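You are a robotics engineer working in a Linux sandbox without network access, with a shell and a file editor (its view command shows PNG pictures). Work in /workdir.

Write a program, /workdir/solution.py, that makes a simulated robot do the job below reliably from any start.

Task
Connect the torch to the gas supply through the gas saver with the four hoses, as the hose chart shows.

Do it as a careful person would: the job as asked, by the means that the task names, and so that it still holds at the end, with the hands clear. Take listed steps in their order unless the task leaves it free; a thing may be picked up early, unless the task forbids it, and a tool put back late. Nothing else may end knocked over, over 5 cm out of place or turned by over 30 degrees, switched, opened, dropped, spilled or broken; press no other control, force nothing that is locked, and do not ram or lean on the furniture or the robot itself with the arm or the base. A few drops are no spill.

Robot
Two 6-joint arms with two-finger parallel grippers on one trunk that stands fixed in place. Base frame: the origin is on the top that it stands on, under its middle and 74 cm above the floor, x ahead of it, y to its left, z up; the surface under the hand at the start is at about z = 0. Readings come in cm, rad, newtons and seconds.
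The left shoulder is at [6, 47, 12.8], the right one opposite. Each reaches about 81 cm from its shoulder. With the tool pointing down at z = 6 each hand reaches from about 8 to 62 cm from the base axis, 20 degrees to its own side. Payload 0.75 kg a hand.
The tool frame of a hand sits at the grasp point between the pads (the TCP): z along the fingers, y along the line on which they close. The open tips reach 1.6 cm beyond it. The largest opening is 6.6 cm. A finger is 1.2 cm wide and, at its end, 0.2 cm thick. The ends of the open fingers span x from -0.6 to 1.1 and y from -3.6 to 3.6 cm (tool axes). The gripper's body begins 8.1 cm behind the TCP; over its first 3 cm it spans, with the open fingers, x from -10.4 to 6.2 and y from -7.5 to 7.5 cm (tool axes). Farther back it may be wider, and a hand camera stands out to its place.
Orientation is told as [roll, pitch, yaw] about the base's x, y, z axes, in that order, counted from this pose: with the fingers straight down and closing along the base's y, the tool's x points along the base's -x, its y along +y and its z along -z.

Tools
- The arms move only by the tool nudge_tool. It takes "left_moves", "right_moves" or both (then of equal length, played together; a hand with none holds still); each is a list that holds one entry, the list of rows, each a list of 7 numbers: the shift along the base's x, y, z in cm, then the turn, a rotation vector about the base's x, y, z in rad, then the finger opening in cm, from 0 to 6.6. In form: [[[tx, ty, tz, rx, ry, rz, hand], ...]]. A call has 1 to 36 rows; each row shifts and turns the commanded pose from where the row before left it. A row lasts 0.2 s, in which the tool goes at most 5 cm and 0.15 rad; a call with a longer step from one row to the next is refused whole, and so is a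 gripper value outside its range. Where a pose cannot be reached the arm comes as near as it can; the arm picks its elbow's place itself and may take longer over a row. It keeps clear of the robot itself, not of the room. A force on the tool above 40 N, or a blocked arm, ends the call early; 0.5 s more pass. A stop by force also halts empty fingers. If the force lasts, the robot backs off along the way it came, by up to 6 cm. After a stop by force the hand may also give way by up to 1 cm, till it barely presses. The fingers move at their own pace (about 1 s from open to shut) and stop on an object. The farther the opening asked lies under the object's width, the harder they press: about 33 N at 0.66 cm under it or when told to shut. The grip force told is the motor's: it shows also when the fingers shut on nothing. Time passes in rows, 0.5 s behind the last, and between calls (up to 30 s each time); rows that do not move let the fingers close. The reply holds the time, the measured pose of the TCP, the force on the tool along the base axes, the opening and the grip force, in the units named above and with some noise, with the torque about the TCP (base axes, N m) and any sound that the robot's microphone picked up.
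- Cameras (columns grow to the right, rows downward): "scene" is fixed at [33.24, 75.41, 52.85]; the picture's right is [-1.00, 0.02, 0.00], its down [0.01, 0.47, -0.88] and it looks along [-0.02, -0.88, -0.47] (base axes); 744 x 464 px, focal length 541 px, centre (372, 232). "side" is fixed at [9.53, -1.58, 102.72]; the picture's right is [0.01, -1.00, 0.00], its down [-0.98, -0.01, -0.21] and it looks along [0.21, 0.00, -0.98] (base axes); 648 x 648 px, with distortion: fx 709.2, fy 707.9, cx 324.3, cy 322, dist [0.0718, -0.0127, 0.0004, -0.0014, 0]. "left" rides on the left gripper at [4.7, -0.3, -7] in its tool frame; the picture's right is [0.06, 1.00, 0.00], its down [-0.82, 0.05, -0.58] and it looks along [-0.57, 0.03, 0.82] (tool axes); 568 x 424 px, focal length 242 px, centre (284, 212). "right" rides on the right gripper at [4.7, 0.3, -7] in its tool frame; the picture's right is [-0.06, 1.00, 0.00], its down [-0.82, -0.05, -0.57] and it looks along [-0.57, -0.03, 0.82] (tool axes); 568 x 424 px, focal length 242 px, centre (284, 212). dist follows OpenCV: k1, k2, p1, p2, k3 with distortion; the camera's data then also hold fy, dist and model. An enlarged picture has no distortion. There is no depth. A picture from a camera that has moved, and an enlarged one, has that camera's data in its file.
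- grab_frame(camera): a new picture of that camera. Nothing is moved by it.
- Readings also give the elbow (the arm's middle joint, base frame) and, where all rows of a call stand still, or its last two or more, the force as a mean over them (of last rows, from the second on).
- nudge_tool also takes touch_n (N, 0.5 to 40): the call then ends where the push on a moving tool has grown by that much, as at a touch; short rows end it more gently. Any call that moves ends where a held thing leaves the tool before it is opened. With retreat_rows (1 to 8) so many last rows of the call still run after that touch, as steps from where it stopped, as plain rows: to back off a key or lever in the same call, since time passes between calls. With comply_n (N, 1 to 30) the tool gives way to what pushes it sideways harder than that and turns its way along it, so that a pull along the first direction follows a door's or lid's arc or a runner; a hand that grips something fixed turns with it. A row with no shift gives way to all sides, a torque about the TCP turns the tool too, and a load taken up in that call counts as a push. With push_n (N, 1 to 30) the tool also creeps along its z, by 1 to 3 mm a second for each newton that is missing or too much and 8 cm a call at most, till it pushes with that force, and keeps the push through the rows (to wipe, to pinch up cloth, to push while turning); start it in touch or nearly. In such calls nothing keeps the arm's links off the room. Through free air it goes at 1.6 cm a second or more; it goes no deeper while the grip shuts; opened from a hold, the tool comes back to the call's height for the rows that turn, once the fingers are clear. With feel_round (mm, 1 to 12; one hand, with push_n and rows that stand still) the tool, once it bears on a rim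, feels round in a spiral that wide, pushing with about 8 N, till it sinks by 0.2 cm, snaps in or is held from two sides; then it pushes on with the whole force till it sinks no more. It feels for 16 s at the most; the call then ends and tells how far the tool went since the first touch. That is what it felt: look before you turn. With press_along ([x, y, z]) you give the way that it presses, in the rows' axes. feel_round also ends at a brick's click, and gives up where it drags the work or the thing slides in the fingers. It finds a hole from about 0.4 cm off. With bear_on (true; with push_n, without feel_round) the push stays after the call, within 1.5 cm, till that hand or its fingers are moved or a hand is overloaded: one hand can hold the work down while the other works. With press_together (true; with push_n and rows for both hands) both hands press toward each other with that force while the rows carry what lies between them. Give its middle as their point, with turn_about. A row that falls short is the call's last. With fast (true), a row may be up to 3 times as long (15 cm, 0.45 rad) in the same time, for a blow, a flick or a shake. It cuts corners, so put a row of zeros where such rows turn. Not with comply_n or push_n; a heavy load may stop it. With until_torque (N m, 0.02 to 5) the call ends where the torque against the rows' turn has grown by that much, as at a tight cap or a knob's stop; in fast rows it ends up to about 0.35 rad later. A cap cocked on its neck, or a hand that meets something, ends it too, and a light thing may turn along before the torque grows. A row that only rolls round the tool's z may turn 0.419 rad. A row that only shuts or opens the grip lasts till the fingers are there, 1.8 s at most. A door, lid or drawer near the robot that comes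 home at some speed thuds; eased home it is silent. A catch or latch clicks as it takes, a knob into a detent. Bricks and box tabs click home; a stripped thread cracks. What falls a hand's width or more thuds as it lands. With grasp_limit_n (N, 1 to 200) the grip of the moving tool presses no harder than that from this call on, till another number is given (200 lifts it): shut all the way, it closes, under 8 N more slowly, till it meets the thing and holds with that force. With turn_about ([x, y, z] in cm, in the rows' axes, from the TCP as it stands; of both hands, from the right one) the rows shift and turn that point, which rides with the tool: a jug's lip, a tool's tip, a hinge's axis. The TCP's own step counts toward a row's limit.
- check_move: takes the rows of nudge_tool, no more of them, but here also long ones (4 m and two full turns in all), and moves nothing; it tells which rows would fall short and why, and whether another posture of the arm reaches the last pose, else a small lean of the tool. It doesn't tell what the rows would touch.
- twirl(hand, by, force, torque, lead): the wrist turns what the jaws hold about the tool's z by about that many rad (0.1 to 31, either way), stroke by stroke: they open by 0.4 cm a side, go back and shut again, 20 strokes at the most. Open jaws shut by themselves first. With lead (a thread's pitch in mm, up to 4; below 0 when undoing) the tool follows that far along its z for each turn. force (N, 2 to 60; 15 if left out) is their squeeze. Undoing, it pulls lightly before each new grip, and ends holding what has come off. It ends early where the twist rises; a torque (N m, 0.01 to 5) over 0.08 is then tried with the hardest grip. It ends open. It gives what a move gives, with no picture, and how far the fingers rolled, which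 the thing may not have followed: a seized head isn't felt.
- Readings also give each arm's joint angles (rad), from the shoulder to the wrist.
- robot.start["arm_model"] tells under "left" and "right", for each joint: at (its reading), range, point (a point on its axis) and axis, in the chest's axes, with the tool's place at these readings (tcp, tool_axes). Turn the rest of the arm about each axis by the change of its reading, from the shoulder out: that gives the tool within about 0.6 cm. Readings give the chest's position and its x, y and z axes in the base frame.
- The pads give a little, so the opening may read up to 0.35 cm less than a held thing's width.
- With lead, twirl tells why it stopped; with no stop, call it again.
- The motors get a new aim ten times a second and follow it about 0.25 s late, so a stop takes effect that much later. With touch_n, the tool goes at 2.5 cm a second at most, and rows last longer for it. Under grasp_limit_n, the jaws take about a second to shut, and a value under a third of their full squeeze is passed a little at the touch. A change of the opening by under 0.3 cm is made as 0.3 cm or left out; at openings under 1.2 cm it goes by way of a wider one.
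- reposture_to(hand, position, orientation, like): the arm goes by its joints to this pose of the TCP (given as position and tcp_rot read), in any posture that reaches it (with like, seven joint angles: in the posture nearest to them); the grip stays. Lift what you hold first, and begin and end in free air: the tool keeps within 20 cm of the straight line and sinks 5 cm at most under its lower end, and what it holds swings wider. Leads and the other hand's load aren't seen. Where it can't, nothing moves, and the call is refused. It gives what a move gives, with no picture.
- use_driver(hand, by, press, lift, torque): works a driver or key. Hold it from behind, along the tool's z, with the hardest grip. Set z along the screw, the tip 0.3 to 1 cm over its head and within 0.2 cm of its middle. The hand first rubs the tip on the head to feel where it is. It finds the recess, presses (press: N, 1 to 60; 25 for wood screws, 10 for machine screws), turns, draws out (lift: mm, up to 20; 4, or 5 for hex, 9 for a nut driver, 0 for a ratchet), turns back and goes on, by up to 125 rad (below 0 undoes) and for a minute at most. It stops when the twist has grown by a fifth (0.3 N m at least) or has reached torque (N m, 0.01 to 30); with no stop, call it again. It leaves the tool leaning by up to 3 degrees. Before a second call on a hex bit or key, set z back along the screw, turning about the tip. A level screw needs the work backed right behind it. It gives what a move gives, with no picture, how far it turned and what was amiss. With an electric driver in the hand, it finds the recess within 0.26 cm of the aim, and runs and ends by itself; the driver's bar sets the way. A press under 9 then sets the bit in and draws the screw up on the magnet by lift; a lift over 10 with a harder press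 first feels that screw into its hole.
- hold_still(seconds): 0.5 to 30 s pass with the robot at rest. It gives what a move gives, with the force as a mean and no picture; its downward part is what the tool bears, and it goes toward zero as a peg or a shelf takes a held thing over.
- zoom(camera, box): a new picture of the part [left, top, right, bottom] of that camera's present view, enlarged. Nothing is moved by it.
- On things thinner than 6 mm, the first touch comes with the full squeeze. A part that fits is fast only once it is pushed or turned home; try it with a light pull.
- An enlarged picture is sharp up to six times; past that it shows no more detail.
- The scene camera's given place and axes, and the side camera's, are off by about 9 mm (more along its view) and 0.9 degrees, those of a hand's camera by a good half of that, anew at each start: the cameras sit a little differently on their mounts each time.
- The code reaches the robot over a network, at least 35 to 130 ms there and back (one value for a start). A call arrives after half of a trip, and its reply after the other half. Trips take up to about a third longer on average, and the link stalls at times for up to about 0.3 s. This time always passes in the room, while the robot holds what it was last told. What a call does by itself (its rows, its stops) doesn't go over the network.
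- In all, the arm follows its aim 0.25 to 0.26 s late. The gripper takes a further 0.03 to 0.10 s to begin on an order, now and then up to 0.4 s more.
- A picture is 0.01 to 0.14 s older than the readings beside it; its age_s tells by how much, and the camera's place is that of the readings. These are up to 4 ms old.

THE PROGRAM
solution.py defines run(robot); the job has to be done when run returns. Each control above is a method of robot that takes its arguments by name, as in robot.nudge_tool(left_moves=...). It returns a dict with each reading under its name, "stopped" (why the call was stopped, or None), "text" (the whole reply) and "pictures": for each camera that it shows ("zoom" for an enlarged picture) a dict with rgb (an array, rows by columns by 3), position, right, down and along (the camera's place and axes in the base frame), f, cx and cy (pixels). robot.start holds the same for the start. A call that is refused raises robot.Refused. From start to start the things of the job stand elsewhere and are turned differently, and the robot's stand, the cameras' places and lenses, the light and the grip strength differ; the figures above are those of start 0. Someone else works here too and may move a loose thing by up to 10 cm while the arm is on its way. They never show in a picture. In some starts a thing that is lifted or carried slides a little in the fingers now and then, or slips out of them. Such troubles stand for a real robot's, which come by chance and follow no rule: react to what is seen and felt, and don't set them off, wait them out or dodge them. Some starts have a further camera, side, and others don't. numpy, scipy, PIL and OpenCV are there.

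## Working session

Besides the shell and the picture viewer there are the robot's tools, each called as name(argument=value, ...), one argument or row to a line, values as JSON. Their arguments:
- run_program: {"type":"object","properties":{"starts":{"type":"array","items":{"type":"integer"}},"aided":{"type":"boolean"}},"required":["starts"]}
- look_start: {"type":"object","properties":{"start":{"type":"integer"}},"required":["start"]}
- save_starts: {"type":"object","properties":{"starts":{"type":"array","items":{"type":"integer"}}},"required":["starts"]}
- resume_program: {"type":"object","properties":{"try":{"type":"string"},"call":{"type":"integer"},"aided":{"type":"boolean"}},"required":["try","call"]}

Start 0 reads:
time_s: 0.0
left_position: [26.4, 11.66, 29.43]
left_tcp_rot: [0.012, 0.007, -0.003]
left_contact_force: [0.7, 0.5, 0.1]
left_moment: [-0.01, -0.02, -0.01]
left_opening: 6.61
left_grasp_force: 0.1
left_joint angles: [1.047, 0.22, 0.0, 1.058, 0.0, 1.878, 1.044]
left_elbow: [12.19, 36.3, 40.82]
right_position: [26.72, -10.87, 29.42]
right_tcp_rot: [-0.012, 0.005, 0.004]
right_contact_force: [-0.3, -0.7, 0.0]
right_moment: [0.01, -0.02, 0.0]
right_opening: 6.61
right_grasp_force: 0.1
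right_joint angles: [1.051, 0.255, 0.0, 1.009, -0.002, 1.892, 1.045]
right_elbow: [12.62, -35.4, 40.31]
chest position: [-0.0, 0.0, 12.81]
chest axes: [[1.0, 0.0, 0.0], [0.0, 1.0, 0.0], [0.0, 0.0, 1.0]]
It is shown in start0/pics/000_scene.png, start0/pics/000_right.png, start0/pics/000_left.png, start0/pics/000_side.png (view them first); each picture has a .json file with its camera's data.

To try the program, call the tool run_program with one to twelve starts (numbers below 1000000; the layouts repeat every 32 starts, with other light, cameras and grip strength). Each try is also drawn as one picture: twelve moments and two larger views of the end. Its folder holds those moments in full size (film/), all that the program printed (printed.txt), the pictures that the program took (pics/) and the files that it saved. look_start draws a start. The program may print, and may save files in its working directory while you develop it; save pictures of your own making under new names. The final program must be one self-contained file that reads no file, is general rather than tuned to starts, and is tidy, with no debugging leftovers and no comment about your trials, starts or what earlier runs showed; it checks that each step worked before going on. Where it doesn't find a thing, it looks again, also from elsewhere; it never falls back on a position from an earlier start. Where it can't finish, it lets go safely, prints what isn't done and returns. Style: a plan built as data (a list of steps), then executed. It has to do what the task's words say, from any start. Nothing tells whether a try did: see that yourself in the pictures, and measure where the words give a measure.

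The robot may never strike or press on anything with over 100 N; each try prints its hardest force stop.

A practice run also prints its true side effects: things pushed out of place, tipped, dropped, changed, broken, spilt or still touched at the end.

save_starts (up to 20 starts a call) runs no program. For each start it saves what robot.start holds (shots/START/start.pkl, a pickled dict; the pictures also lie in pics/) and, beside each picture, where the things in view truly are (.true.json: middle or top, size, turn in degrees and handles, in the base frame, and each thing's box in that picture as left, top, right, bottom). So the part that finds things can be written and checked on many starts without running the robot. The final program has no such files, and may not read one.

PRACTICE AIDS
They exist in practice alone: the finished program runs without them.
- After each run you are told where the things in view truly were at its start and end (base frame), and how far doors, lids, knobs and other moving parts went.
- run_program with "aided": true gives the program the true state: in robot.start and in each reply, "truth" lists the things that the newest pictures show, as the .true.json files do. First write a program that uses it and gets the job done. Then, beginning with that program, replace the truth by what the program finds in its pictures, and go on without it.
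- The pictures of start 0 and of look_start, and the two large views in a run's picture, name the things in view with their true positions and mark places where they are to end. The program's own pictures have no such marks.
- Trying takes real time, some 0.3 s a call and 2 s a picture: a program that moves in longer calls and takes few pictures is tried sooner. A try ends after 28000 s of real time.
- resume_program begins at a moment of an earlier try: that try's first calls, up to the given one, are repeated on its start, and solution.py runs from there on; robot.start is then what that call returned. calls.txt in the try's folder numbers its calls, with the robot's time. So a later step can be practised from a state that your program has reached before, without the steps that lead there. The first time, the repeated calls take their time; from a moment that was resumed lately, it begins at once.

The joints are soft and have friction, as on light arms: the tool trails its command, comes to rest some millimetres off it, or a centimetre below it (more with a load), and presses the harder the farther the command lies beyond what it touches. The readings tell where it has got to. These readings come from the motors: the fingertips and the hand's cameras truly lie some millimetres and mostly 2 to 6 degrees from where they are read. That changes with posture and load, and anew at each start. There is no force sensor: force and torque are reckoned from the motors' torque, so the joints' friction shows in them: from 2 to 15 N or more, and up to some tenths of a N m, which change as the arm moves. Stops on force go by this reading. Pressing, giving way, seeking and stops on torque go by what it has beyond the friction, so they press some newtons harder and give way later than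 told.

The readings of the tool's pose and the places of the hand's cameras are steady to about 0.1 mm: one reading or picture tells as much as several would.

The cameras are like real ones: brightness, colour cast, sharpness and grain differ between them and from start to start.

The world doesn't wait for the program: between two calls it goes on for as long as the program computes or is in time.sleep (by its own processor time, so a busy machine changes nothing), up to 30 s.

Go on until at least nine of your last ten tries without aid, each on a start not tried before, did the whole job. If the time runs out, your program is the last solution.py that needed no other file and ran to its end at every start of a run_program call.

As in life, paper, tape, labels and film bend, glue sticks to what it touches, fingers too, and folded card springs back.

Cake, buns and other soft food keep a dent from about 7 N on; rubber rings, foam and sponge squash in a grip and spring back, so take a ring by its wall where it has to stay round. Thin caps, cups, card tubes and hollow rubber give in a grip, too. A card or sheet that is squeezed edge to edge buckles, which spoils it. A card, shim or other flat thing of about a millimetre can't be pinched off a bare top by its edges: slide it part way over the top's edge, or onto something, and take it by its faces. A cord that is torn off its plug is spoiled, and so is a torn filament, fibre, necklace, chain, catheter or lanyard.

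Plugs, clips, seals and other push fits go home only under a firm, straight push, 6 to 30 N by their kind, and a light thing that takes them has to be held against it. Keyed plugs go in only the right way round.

```bash
cd /workdir; ls -laR . | head -60; nproc; free -g; python3 -c "import cv2, numpy, scipy; print(cv2.__version__, numpy.__version__, scipy.__version__)"; pip list 2>/dev/null | head -50
```

```text
.:
total 16
drwxr-xr-x  4 agent agent 4096 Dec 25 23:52 .
drwxr-xr-x 22 root  root  4096 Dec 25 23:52 ..
drwxr-xr-x  2 agent agent 4096 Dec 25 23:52 pics
drwxr-xr-x  3 agent agent 4096 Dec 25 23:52 start0

./pics:
total 8
drwxr-xr-x 2 agent agent 4096 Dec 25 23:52 .
drwxr-xr-x 4 agent agent 4096 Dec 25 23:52 ..

./start0:
total 12
drwxr-xr-x 3 agent agent 4096 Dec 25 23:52 .
drwxr-xr-x 4 agent agent 4096 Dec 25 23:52 ..
drwxr-xr-x 2 agent agent 4096 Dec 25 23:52 pics

./start0/pics:
total 1612
drwxr-xr-x 2 agent agent   4096 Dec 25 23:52 .
drwxr-xr-x 3 agent agent   4096 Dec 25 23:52 ..
-rw-r--r-- 1 agent agent    193 Jan  1  1970 000_left.json
-rw-r--r-- 1 agent agent 302385 Jan  1  1970 000_left.png
-rw-r--r-- 1 agent agent    197 Jan  1  1970 000_right.json
-rw-r--r-- 1 agent agent 318683 Jan  1  1970 000_right.png
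-rw-r--r-- 1 agent agent    195 Jan  1  1970 000_scene.json
-rw-r--r-- 1 agent agent 469218 Jan  1  1970 000_scene.png
-rw-r--r-- 1 agent agent    270 Jan  1  1970 000_side.json
-rw-r--r-- 1 agent agent 531456 Jan  1  1970 000_side.png
2
               total        used        free      shared  buff/cache   available
Mem:               3           0           3           0           0           3
Swap:              0           0           0
4.12.0 2.3.5 1.16.1
```

View /workdir/start0/pics/000_scene.png

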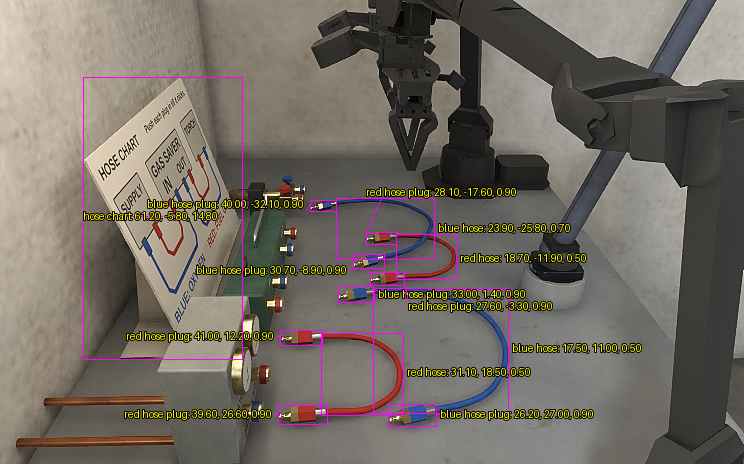

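View /workdir/start0/pics/000_side.png

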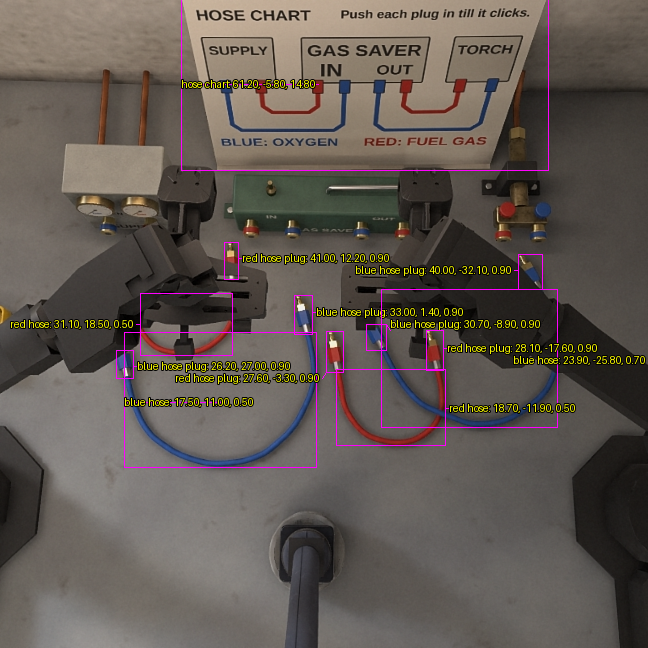

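View /workdir/start0/pics/000_left.png

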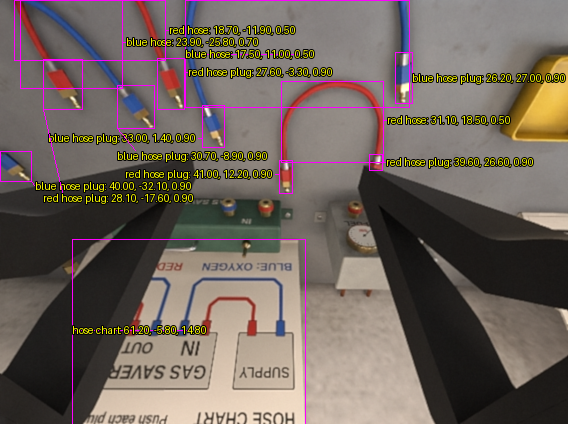

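View /workdir/start0/pics/000_right.png

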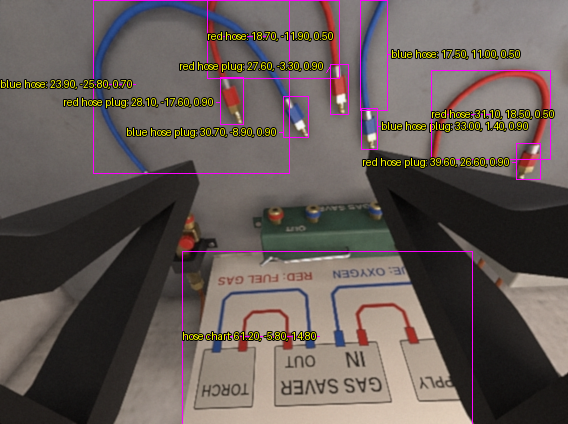

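save_starts(
  starts=[0,1,2,3,4,5,6,7,8,9,10,11,12,13,14,15],
)

```text
shots/0: start.pkl, pics/000_scene.true.json, pics/000_right.true.json, pics/000_left.true.json, pics/000_side.true.json
shots/1: start.pkl, pics/000_scene.true.json, pics/000_right.true.json, pics/000_left.true.json, pics/000_side.true.json
shots/2: start.pkl, pics/000_scene.true.json, pics/000_right.true.json, pics/000_left.true.json, pics/000_side.true.json
shots/3: start.pkl, pics/000_scene.true.json, pics/000_right.true.json, pics/000_left.true.json, pics/000_side.true.json
shots/4: start.pkl, pics/000_scene.true.json, pics/000_right.true.json, pics/000_left.true.json, pics/000_side.true.json
shots/5: start.pkl, pics/000_scene.true.json, pics/000_right.true.json, pics/000_left.true.json, pics/000_side.true.json
shots/6: start.pkl, pics/000_scene.true.json, pics/000_right.true.json, pics/000_left.true.json, pics/000_side.true.json
shots/7: start.pkl, pics/000_scene.true.json, pics/000_right.true.json, pics/000_left.true.json, pics/000_side.true.json
shots/8: start.pkl, pics/000_scene.true.json, pics/000_right.true.json, pics/000_left.true.json, pics/000_side.true.json
shots/9: start.pkl, pics/000_scene.true.json, pics/000_right.true.json, pics/000_left.true.json, pics/000_side.true.json
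shots/10: start.pkl, pics/000_scene.true.json, pics/000_right.true.json, pics/000_left.true.json, pics/000_side.true.json
shots/11: start.pkl, pics/000_scene.true.json, pics/000_right.true.json, pics/000_left.true.json, pics/000_side.true.json
shots/12: start.pkl, pics/000_scene.true.json, pics/000_right.true.json, pics/000_left.true.json, pics/000_side.true.json
shots/13: start.pkl, pics/000_scene.true.json, pics/000_right.true.json, pics/000_left.true.json, pics/000_side.true.json
shots/14: start.pkl, pics/000_scene.true.json, pics/000_right.true.json, pics/000_left.true.json, pics/000_side.true.json
shots/15: start.pkl, pics/000_scene.true.json, pics/000_right.true.json, pics/000_left.true.json, pics/000_side.true.json
```

```bash
cd /workdir; cat start0/pics/*.json; ls -R shots | head -40
```

```text
{"position": [21.69, 11.3, 36.53], "right": [-0.0571, 0.9983, 0.0119], "down": [0.8193, 0.0401, 0.572], "along": [0.5705, 0.0423, -0.8202], "f": 242.1, "cx": 284.0, "cy": 212.0, "age_s": 0.046}{"position": [21.94, -10.46, 36.47], "right": [0.0549, 0.9984, -0.0138], "down": [0.8187, -0.037, 0.5729], "along": [0.5715, -0.0428, -0.8195], "f": 242.1, "cx": 284.0, "cy": 212.0, "age_s": 0.045}{"position": [33.24, 75.41, 52.85], "right": [-0.9998, 0.0213, 0.0], "down": [0.0101, 0.4723, -0.8814], "along": [-0.0188, -0.8812, -0.4724], "f": 540.8, "cx": 372.0, "cy": 232.0, "age_s": 0.036}{"position": [9.53, -1.58, 102.72], "right": [0.0092, -1.0, 0.0], "down": [-0.9787, -0.009, -0.2053], "along": [0.2052, 0.0019, -0.9787], "f": 709.2, "cx": 324.3, "cy": 322.0, "fy": 707.9, "dist": [0.0718, -0.0127, 0.0004, -0.0014, 0], "model": "radial", "age_s": 0.031}shots:
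0
1
10
11
12
13
14
15
2
3
4
5
6
7
8
9

shots/0:
pics
start.pkl

shots/0/pics:
000_left.json
000_left.png
000_left.true.json
000_right.json
000_right.png
000_right.true.json
000_scene.json
000_scene.png
000_scene.true.json
000_side.json
000_side.png
000_side.true.json

shots/1:
pics
start.pkl
```

save_starts(
  starts=[16,17,18,19,20,21,22,23,24,25,26,27,28,29,30,31],
)

```text
shots/16: start.pkl, pics/000_scene.true.json, pics/000_right.true.json, pics/000_left.true.json, pics/000_side.true.json
shots/17: start.pkl, pics/000_scene.true.json, pics/000_right.true.json, pics/000_left.true.json, pics/000_side.true.json
shots/18: start.pkl, pics/000_scene.true.json, pics/000_right.true.json, pics/000_left.true.json, pics/000_side.true.json
shots/19: start.pkl, pics/000_scene.true.json, pics/000_right.true.json, pics/000_left.true.json, pics/000_side.true.json
shots/20: start.pkl, pics/000_scene.true.json, pics/000_right.true.json, pics/000_left.true.json, pics/000_side.true.json
shots/21: start.pkl, pics/000_scene.true.json, pics/000_right.true.json, pics/000_left.true.json, pics/000_side.true.json
shots/22: start.pkl, pics/000_scene.true.json, pics/000_right.true.json, pics/000_left.true.json, pics/000_side.true.json
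shots/23: start.pkl, pics/000_scene.true.json, pics/000_right.true.json, pics/000_left.true.json, pics/000_side.true.json
shots/24: start.pkl, pics/000_scene.true.json, pics/000_right.true.json, pics/000_left.true.json, pics/000_side.true.json
shots/25: start.pkl, pics/000_scene.true.json, pics/000_right.true.json, pics/000_left.true.json, pics/000_side.true.json
shots/26: start.pkl, pics/000_scene.true.json, pics/000_right.true.json, pics/000_left.true.json, pics/000_side.true.json
shots/27: start.pkl, pics/000_scene.true.json, pics/000_right.true.json, pics/000_left.true.json, pics/000_side.true.json
shots/28: start.pkl, pics/000_scene.true.json, pics/000_right.true.json, pics/000_left.true.json, pics/000_side.true.json
shots/29: start.pkl, pics/000_scene.true.json, pics/000_right.true.json, pics/000_left.true.json, pics/000_side.true.json
shots/30: start.pkl, pics/000_scene.true.json, pics/000_right.true.json, pics/000_left.true.json, pics/000_side.true.json
shots/31: start.pkl, pics/000_scene.true.json, pics/000_right.true.json, pics/000_left.true.json, pics/000_side.true.json
```

```bash
cd /workdir; cat shots/0/pics/000_side.true.json; echo; python3 -c "
import pickle
s=pickle.load(open('shots/0/start.pkl','rb'))
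for k,v in s.items():
    if k=='pictures':
        for c,p in v.items(): print(c,{a:(b if a!='rgb' else b.shape) for a,b in p.items()})
    else: print(k,':',v)
"
```

```text
{"time_s": 0.0, "things": [{"name": "blue hose", "centre": [17.5, 11.0, 0.5], "corners": [[13.2, 19.6, 0.4], [17.2, 1.9, 0.4], [30.1, 0.7, 0.9], [23.3, 26.3, 0.9]], "top_z": 0.9, "box": [124, 332, 316, 467]}, {"name": "blue hose plug", "centre": [26.2, 27.0, 0.9], "size": [2.0, 1.7, 5.6], "yaw": -75.0, "tilt": 90, "foot_top_z": [0.0, 1.7], "box": [116, 350, 133, 378]}, {"name": "blue hose plug", "centre": [33.0, 1.4, 0.9], "size": [2.0, 1.7, 5.6], "yaw": -75.0, "tilt": 90, "foot_top_z": [0.0, 1.7], "box": [294, 295, 312, 334]}, {"name": "red hose", "centre": [31.1, 18.5, 0.5], "corners": [[28.1, 23.1, 0.4], [29.8, 12.9, 0.4], [38.0, 11.9, 0.9], [36.6, 26.3, 0.9]], "top_z": 0.9, "box": [140, 293, 232, 355]}, {"name": "red hose plug", "centre": [39.6, 26.6, 0.9], "size": [2.0, 1.7, 5.6], "yaw": -85.0, "tilt": 90, "foot_top_z": [0.0, 1.7]}, {"name": "red hose plug", "centre": [41.0, 12.2, 0.9], "size": [2.0, 1.7, 5.6], "yaw": -85.0, "tilt": 90, "foot_top_z": [0.0, 1.7], "box": [224, 242, 238, 279]}, {"name": "blue hose", "centre": [23.9, -25.8, 0.7], "corners": [[19.2, -17.5, 1.1], [23.4, -34.4, 0.4], [37.3, -33.4, 0.9], [28.0, -10.3, 0.9]], "top_z": 1.2, "box": [381, 289, 557, 427]}, {"name": "blue hose plug", "centre": [30.7, -8.9, 0.9], "size": [2.0, 1.7, 5.6], "yaw": -63.0, "tilt": 90, "foot_top_z": [0.0, 1.7], "box": [366, 324, 386, 350]}, {"name": "blue hose plug", "centre": [40.0, -32.1, 0.9], "size": [2.0, 1.7, 5.6], "yaw": -64.0, "tilt": 90, "foot_top_z": [0.0, 1.7], "box": [518, 254, 542, 289]}, {"name": "red hose", "centre": [18.7, -11.9, 0.5], "corners": [[16.1, -7.3, 0.4], [17.0, -17.6,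 0.4], [25.1, -18.2, 0.9], [24.7, -3.9, 0.9]], "top_z": 0.9, "box": [336, 369, 445, 445]}, {"name": "red hose plug", "centre": [27.6, -3.3, 0.9], "size": [2.0, 1.7, 5.6], "yaw": -79.0, "tilt": 90, "foot_top_z": [0.0, 1.7], "box": [326, 331, 343, 372]}, {"name": "red hose plug", "centre": [28.1, -17.6, 0.9], "size": [2.0, 1.7, 5.6], "yaw": -78.0, "tilt": 90, "foot_top_z": [0.0, 1.7], "box": [426, 330, 443, 370]}, {"name": "hose chart", "centre": [61.2, -5.8, 14.8], "size": [42.0, 10.3, 29.6], "yaw": -89.0, "tilt": 0, "foot_top_z": [0.0, 29.6], "box": [181, -7, 548, 170]}]}
stopped : None
text : time_s: 0.0
left_position: [26.4, 11.66, 29.43]
left_tcp_rot: [0.012, 0.007, -0.003]
left_contact_force: [0.7, 0.5, 0.1]
left_moment: [-0.01, -0.02, -0.01]
left_opening: 6.61
left_grasp_force: 0.1
left_joint angles: [1.047, 0.22, 0.0, 1.058, 0.0, 1.878, 1.044]
left_elbow: [12.19, 36.3, 40.82]
right_position: [26.72, -10.87, 29.42]
right_tcp_rot: [-0.012, 0.005, 0.004]
right_contact_force: [-0.3, -0.7, 0.0]
right_moment: [0.01, -0.02, 0.0]
right_opening: 6.61
right_grasp_force: 0.1
right_joint angles: [1.051, 0.255, 0.0, 1.009, -0.002, 1.892, 1.045]
right_elbow: [12.62, -35.4, 40.31]
chest position: [-0.0, 0.0, 12.81]
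chest axes: [[1.0, 0.0, 0.0], [0.0, 1.0, 0.0], [0.0, 0.0, 1.0]]
time_s : 0.0
left_position : [26.4, 11.66, 29.43]
left_tcp_rot : [0.012, 0.007, -0.003]
left_contact_force : [0.7, 0.5, 0.1]
left_moment : [-0.01, -0.02, -0.01]
left_opening : 6.61
left_grasp_force : 0.1
left_joint angles : [1.047, 0.22, 0.0, 1.058, 0.0, 1.878, 1.044]
left_elbow : [12.19, 36.3, 40.82]
right_position : [26.72, -10.87, 29.42]
right_tcp_rot : [-0.012, 0.005, 0.004]
right_contact_force : [-0.3, -0.7, 0.0]
right_moment : [0.01, -0.02, 0.0]
right_opening : 6.61
right_grasp_force : 0.1
right_joint angles : [1.051, 0.255, 0.0, 1.009, -0.002, 1.892, 1.045]
right_elbow : [12.62, -35.4, 40.31]
chest position : [-0.0, 0.0, 12.81]
chest axes : [[1.0, 0.0, 0.0], [0.0, 1.0, 0.0], [0.0, 0.0, 1.0]]
scene {'position': array([33.24, 75.41, 52.85]), 'right': array([-0.9998,  0.0213,  0.    ]), 'down': array([ 0.0101,  0.4723, -0.8814]), 'along': array([-0.0188, -0.8812, -0.4724]), 'f': 540.8, 'cx': 372.0, 'cy': 232.0, 'age_s': 0.036, 'rgb': (464, 744, 3)}
right {'position': array([ 21.94, -10.46,  36.47]), 'right': array([ 0.0549,  0.9984, -0.0138]), 'down': array([ 0.8187, -0.037 ,  0.5729]), 'along': array([ 0.5715, -0.0428, -0.8195]), 'f': 242.1, 'cx': 284.0, 'cy': 212.0, 'age_s': 0.045, 'rgb': (424, 568, 3)}
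left {'position': array([21.69, 11.3 , 36.53]), 'right': array([-0.0571,  0.9983,  0.0119]), 'down': array([0.8193, 0.0401, 0.572 ]), 'along': array([ 0.5705,  0.0423, -0.8202]), 'f': 242.1, 'cx': 284.0, 'cy': 212.0, 'age_s': 0.046, 'rgb': (424, 568, 3)}
side {'position': array([  9.53,  -1.58, 102.72]), 'right': array([ 0.0092, -1.    ,  0.    ]), 'down': array([-0.9787, -0.009 , -0.2053]), 'along': array([ 0.2052,  0.0019, -0.9787]), 'f': 709.2, 'cx': 324.3, 'cy': 322.0, 'fy': 707.9, 'dist': array([ 0.0718, -0.0127,  0.0004, -0.0014,  0.    ]), 'model': 'radial', 'age_s': 0.031, 'rgb': (648, 648, 3)}
arm_model : {'left': {'at': [1.04702, 0.22061, 0.0, 1.05854, -0.00017, 1.8771, 1.04301], 'range': [[-3.05433, 3.05433], [-1.81514, 1.22173], [0.0, 0.0], [0.03491, 3.10669], [-3.05433, 3.05433], [-1.8326, 2.19911], [-3.05433, 3.05433]], 'point': [[6.0, 47.0, -4.8], [6.0, 47.0, 0.0], [6.0, 47.0, 0.0], [12.19, 36.28, 27.97], [21.77, 19.7, 33.72], [26.56, 11.4, 36.6], [26.48, 11.54, 26.13]], 'axis': [[0.0, 0.0, -1.0], [0.866, 0.5001, 0.0], [0.0, 0.0, 0.0], [0.866, 0.5001, 0.0], [-0.479, 0.8294, -0.2875], [0.8659, 0.5001, 0.0002], [0.0072, -0.0128, 0.9999]], 'slides': [False, False, False, False, False, False, False], 'tcp': [26.42, 11.66, 16.63], 'tool_axes': [[-1.0, 0.0032, 0.0064], [0.0033, 0.9999, 0.0128], [-0.0064, 0.0128, -0.9999]]}, 'right': {'at': [1.05069, 0.25482, 0.0, 1.00967, -0.00122, 1.89124, 1.04528], 'range': [[-3.05433, 3.05433], [-1.81514, 1.22173], [0.0, 0.0], [0.03491, 3.10669], [-3.05433, 3.05433], [-1.8326, 2.19911], [-3.05433, 3.05433]], 'point': [[6.0, -47.0, -4.8], [6.0, -47.0, 0.0], [6.0, -47.0, 0.0], [12.62, -35.44, 27.53], [22.1, -18.89, 33.56], [26.84, -10.61, 36.58], [26.77, -10.75, 26.11]], 'axis': [[0.0, 0.0, 1.0], [-0.8678, 0.4969, 0.0], [0.0, 0.0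, 0.0], [-0.8678, 0.4969, 0.0], [0.4738, 0.8274, 0.3016], [-0.8676, 0.4972, -0.0011], [-0.0061, -0.0128, -0.9999]], 'slides': [False, False, False, False, False, False, False], 'tcp': [26.72, -10.87, 16.61], 'tool_axes': [[-1.0, -0.0043, 0.0053], [-0.0044, 0.9999, -0.0128], [-0.0053, -0.0128, -0.9999]]}}
```

```bash
cd /workdir; mkdir -p v tools; cat > tools/mont.py <<'E'
import sys,cv2,numpy as np
def mont(ims,cols,scale=1,labels=None):
    h=max(i.shape[0] for i in ims); w=max(i.shape[1] for i in ims)
    rows=(len(ims)+cols-1)//cols
    M=np.zeros((rows*h,cols*w,3),np.uint8)
    for k,i in enumerate(ims):
        i=i.copy()
        if labels: cv2.putText(i,str(labels[k]),(5,22),0,0.7,(0,255,255),2)
        M[k//cols*h:k//cols*h+i.shape[0],k%cols*w:k%cols*w+i.shape[1]]=i
    if scale!=1: M=cv2.resize(M,None,fx=scale,fy=scale,interpolation=cv2.INTER_AREA if scale<1 else cv2.INTER_CUBIC)
    return M
if __name__=='__main__':
    out,cols,scale=sys.argv[1],int(sys.argv[2]),float(sys.argv[3])
    fs=sys.argv[4:]
    cv2.imwrite(out,mont([cv2.imread(f) for f in fs],cols,scale,['/'.join(f.split('/')[-3::2]) for f in fs]))
E
python3 tools/mont.py v/a.jpg 4 0.7 $(for i in $(seq 0 11); do echo shots/$i/pics/000_side.png; done); python3 tools/mont.py v/b.jpg 3 0.8 $(for i in $(seq 0 11); do echo shots/$i/pics/000_scene.png; done)
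```

```text
(no output)
```

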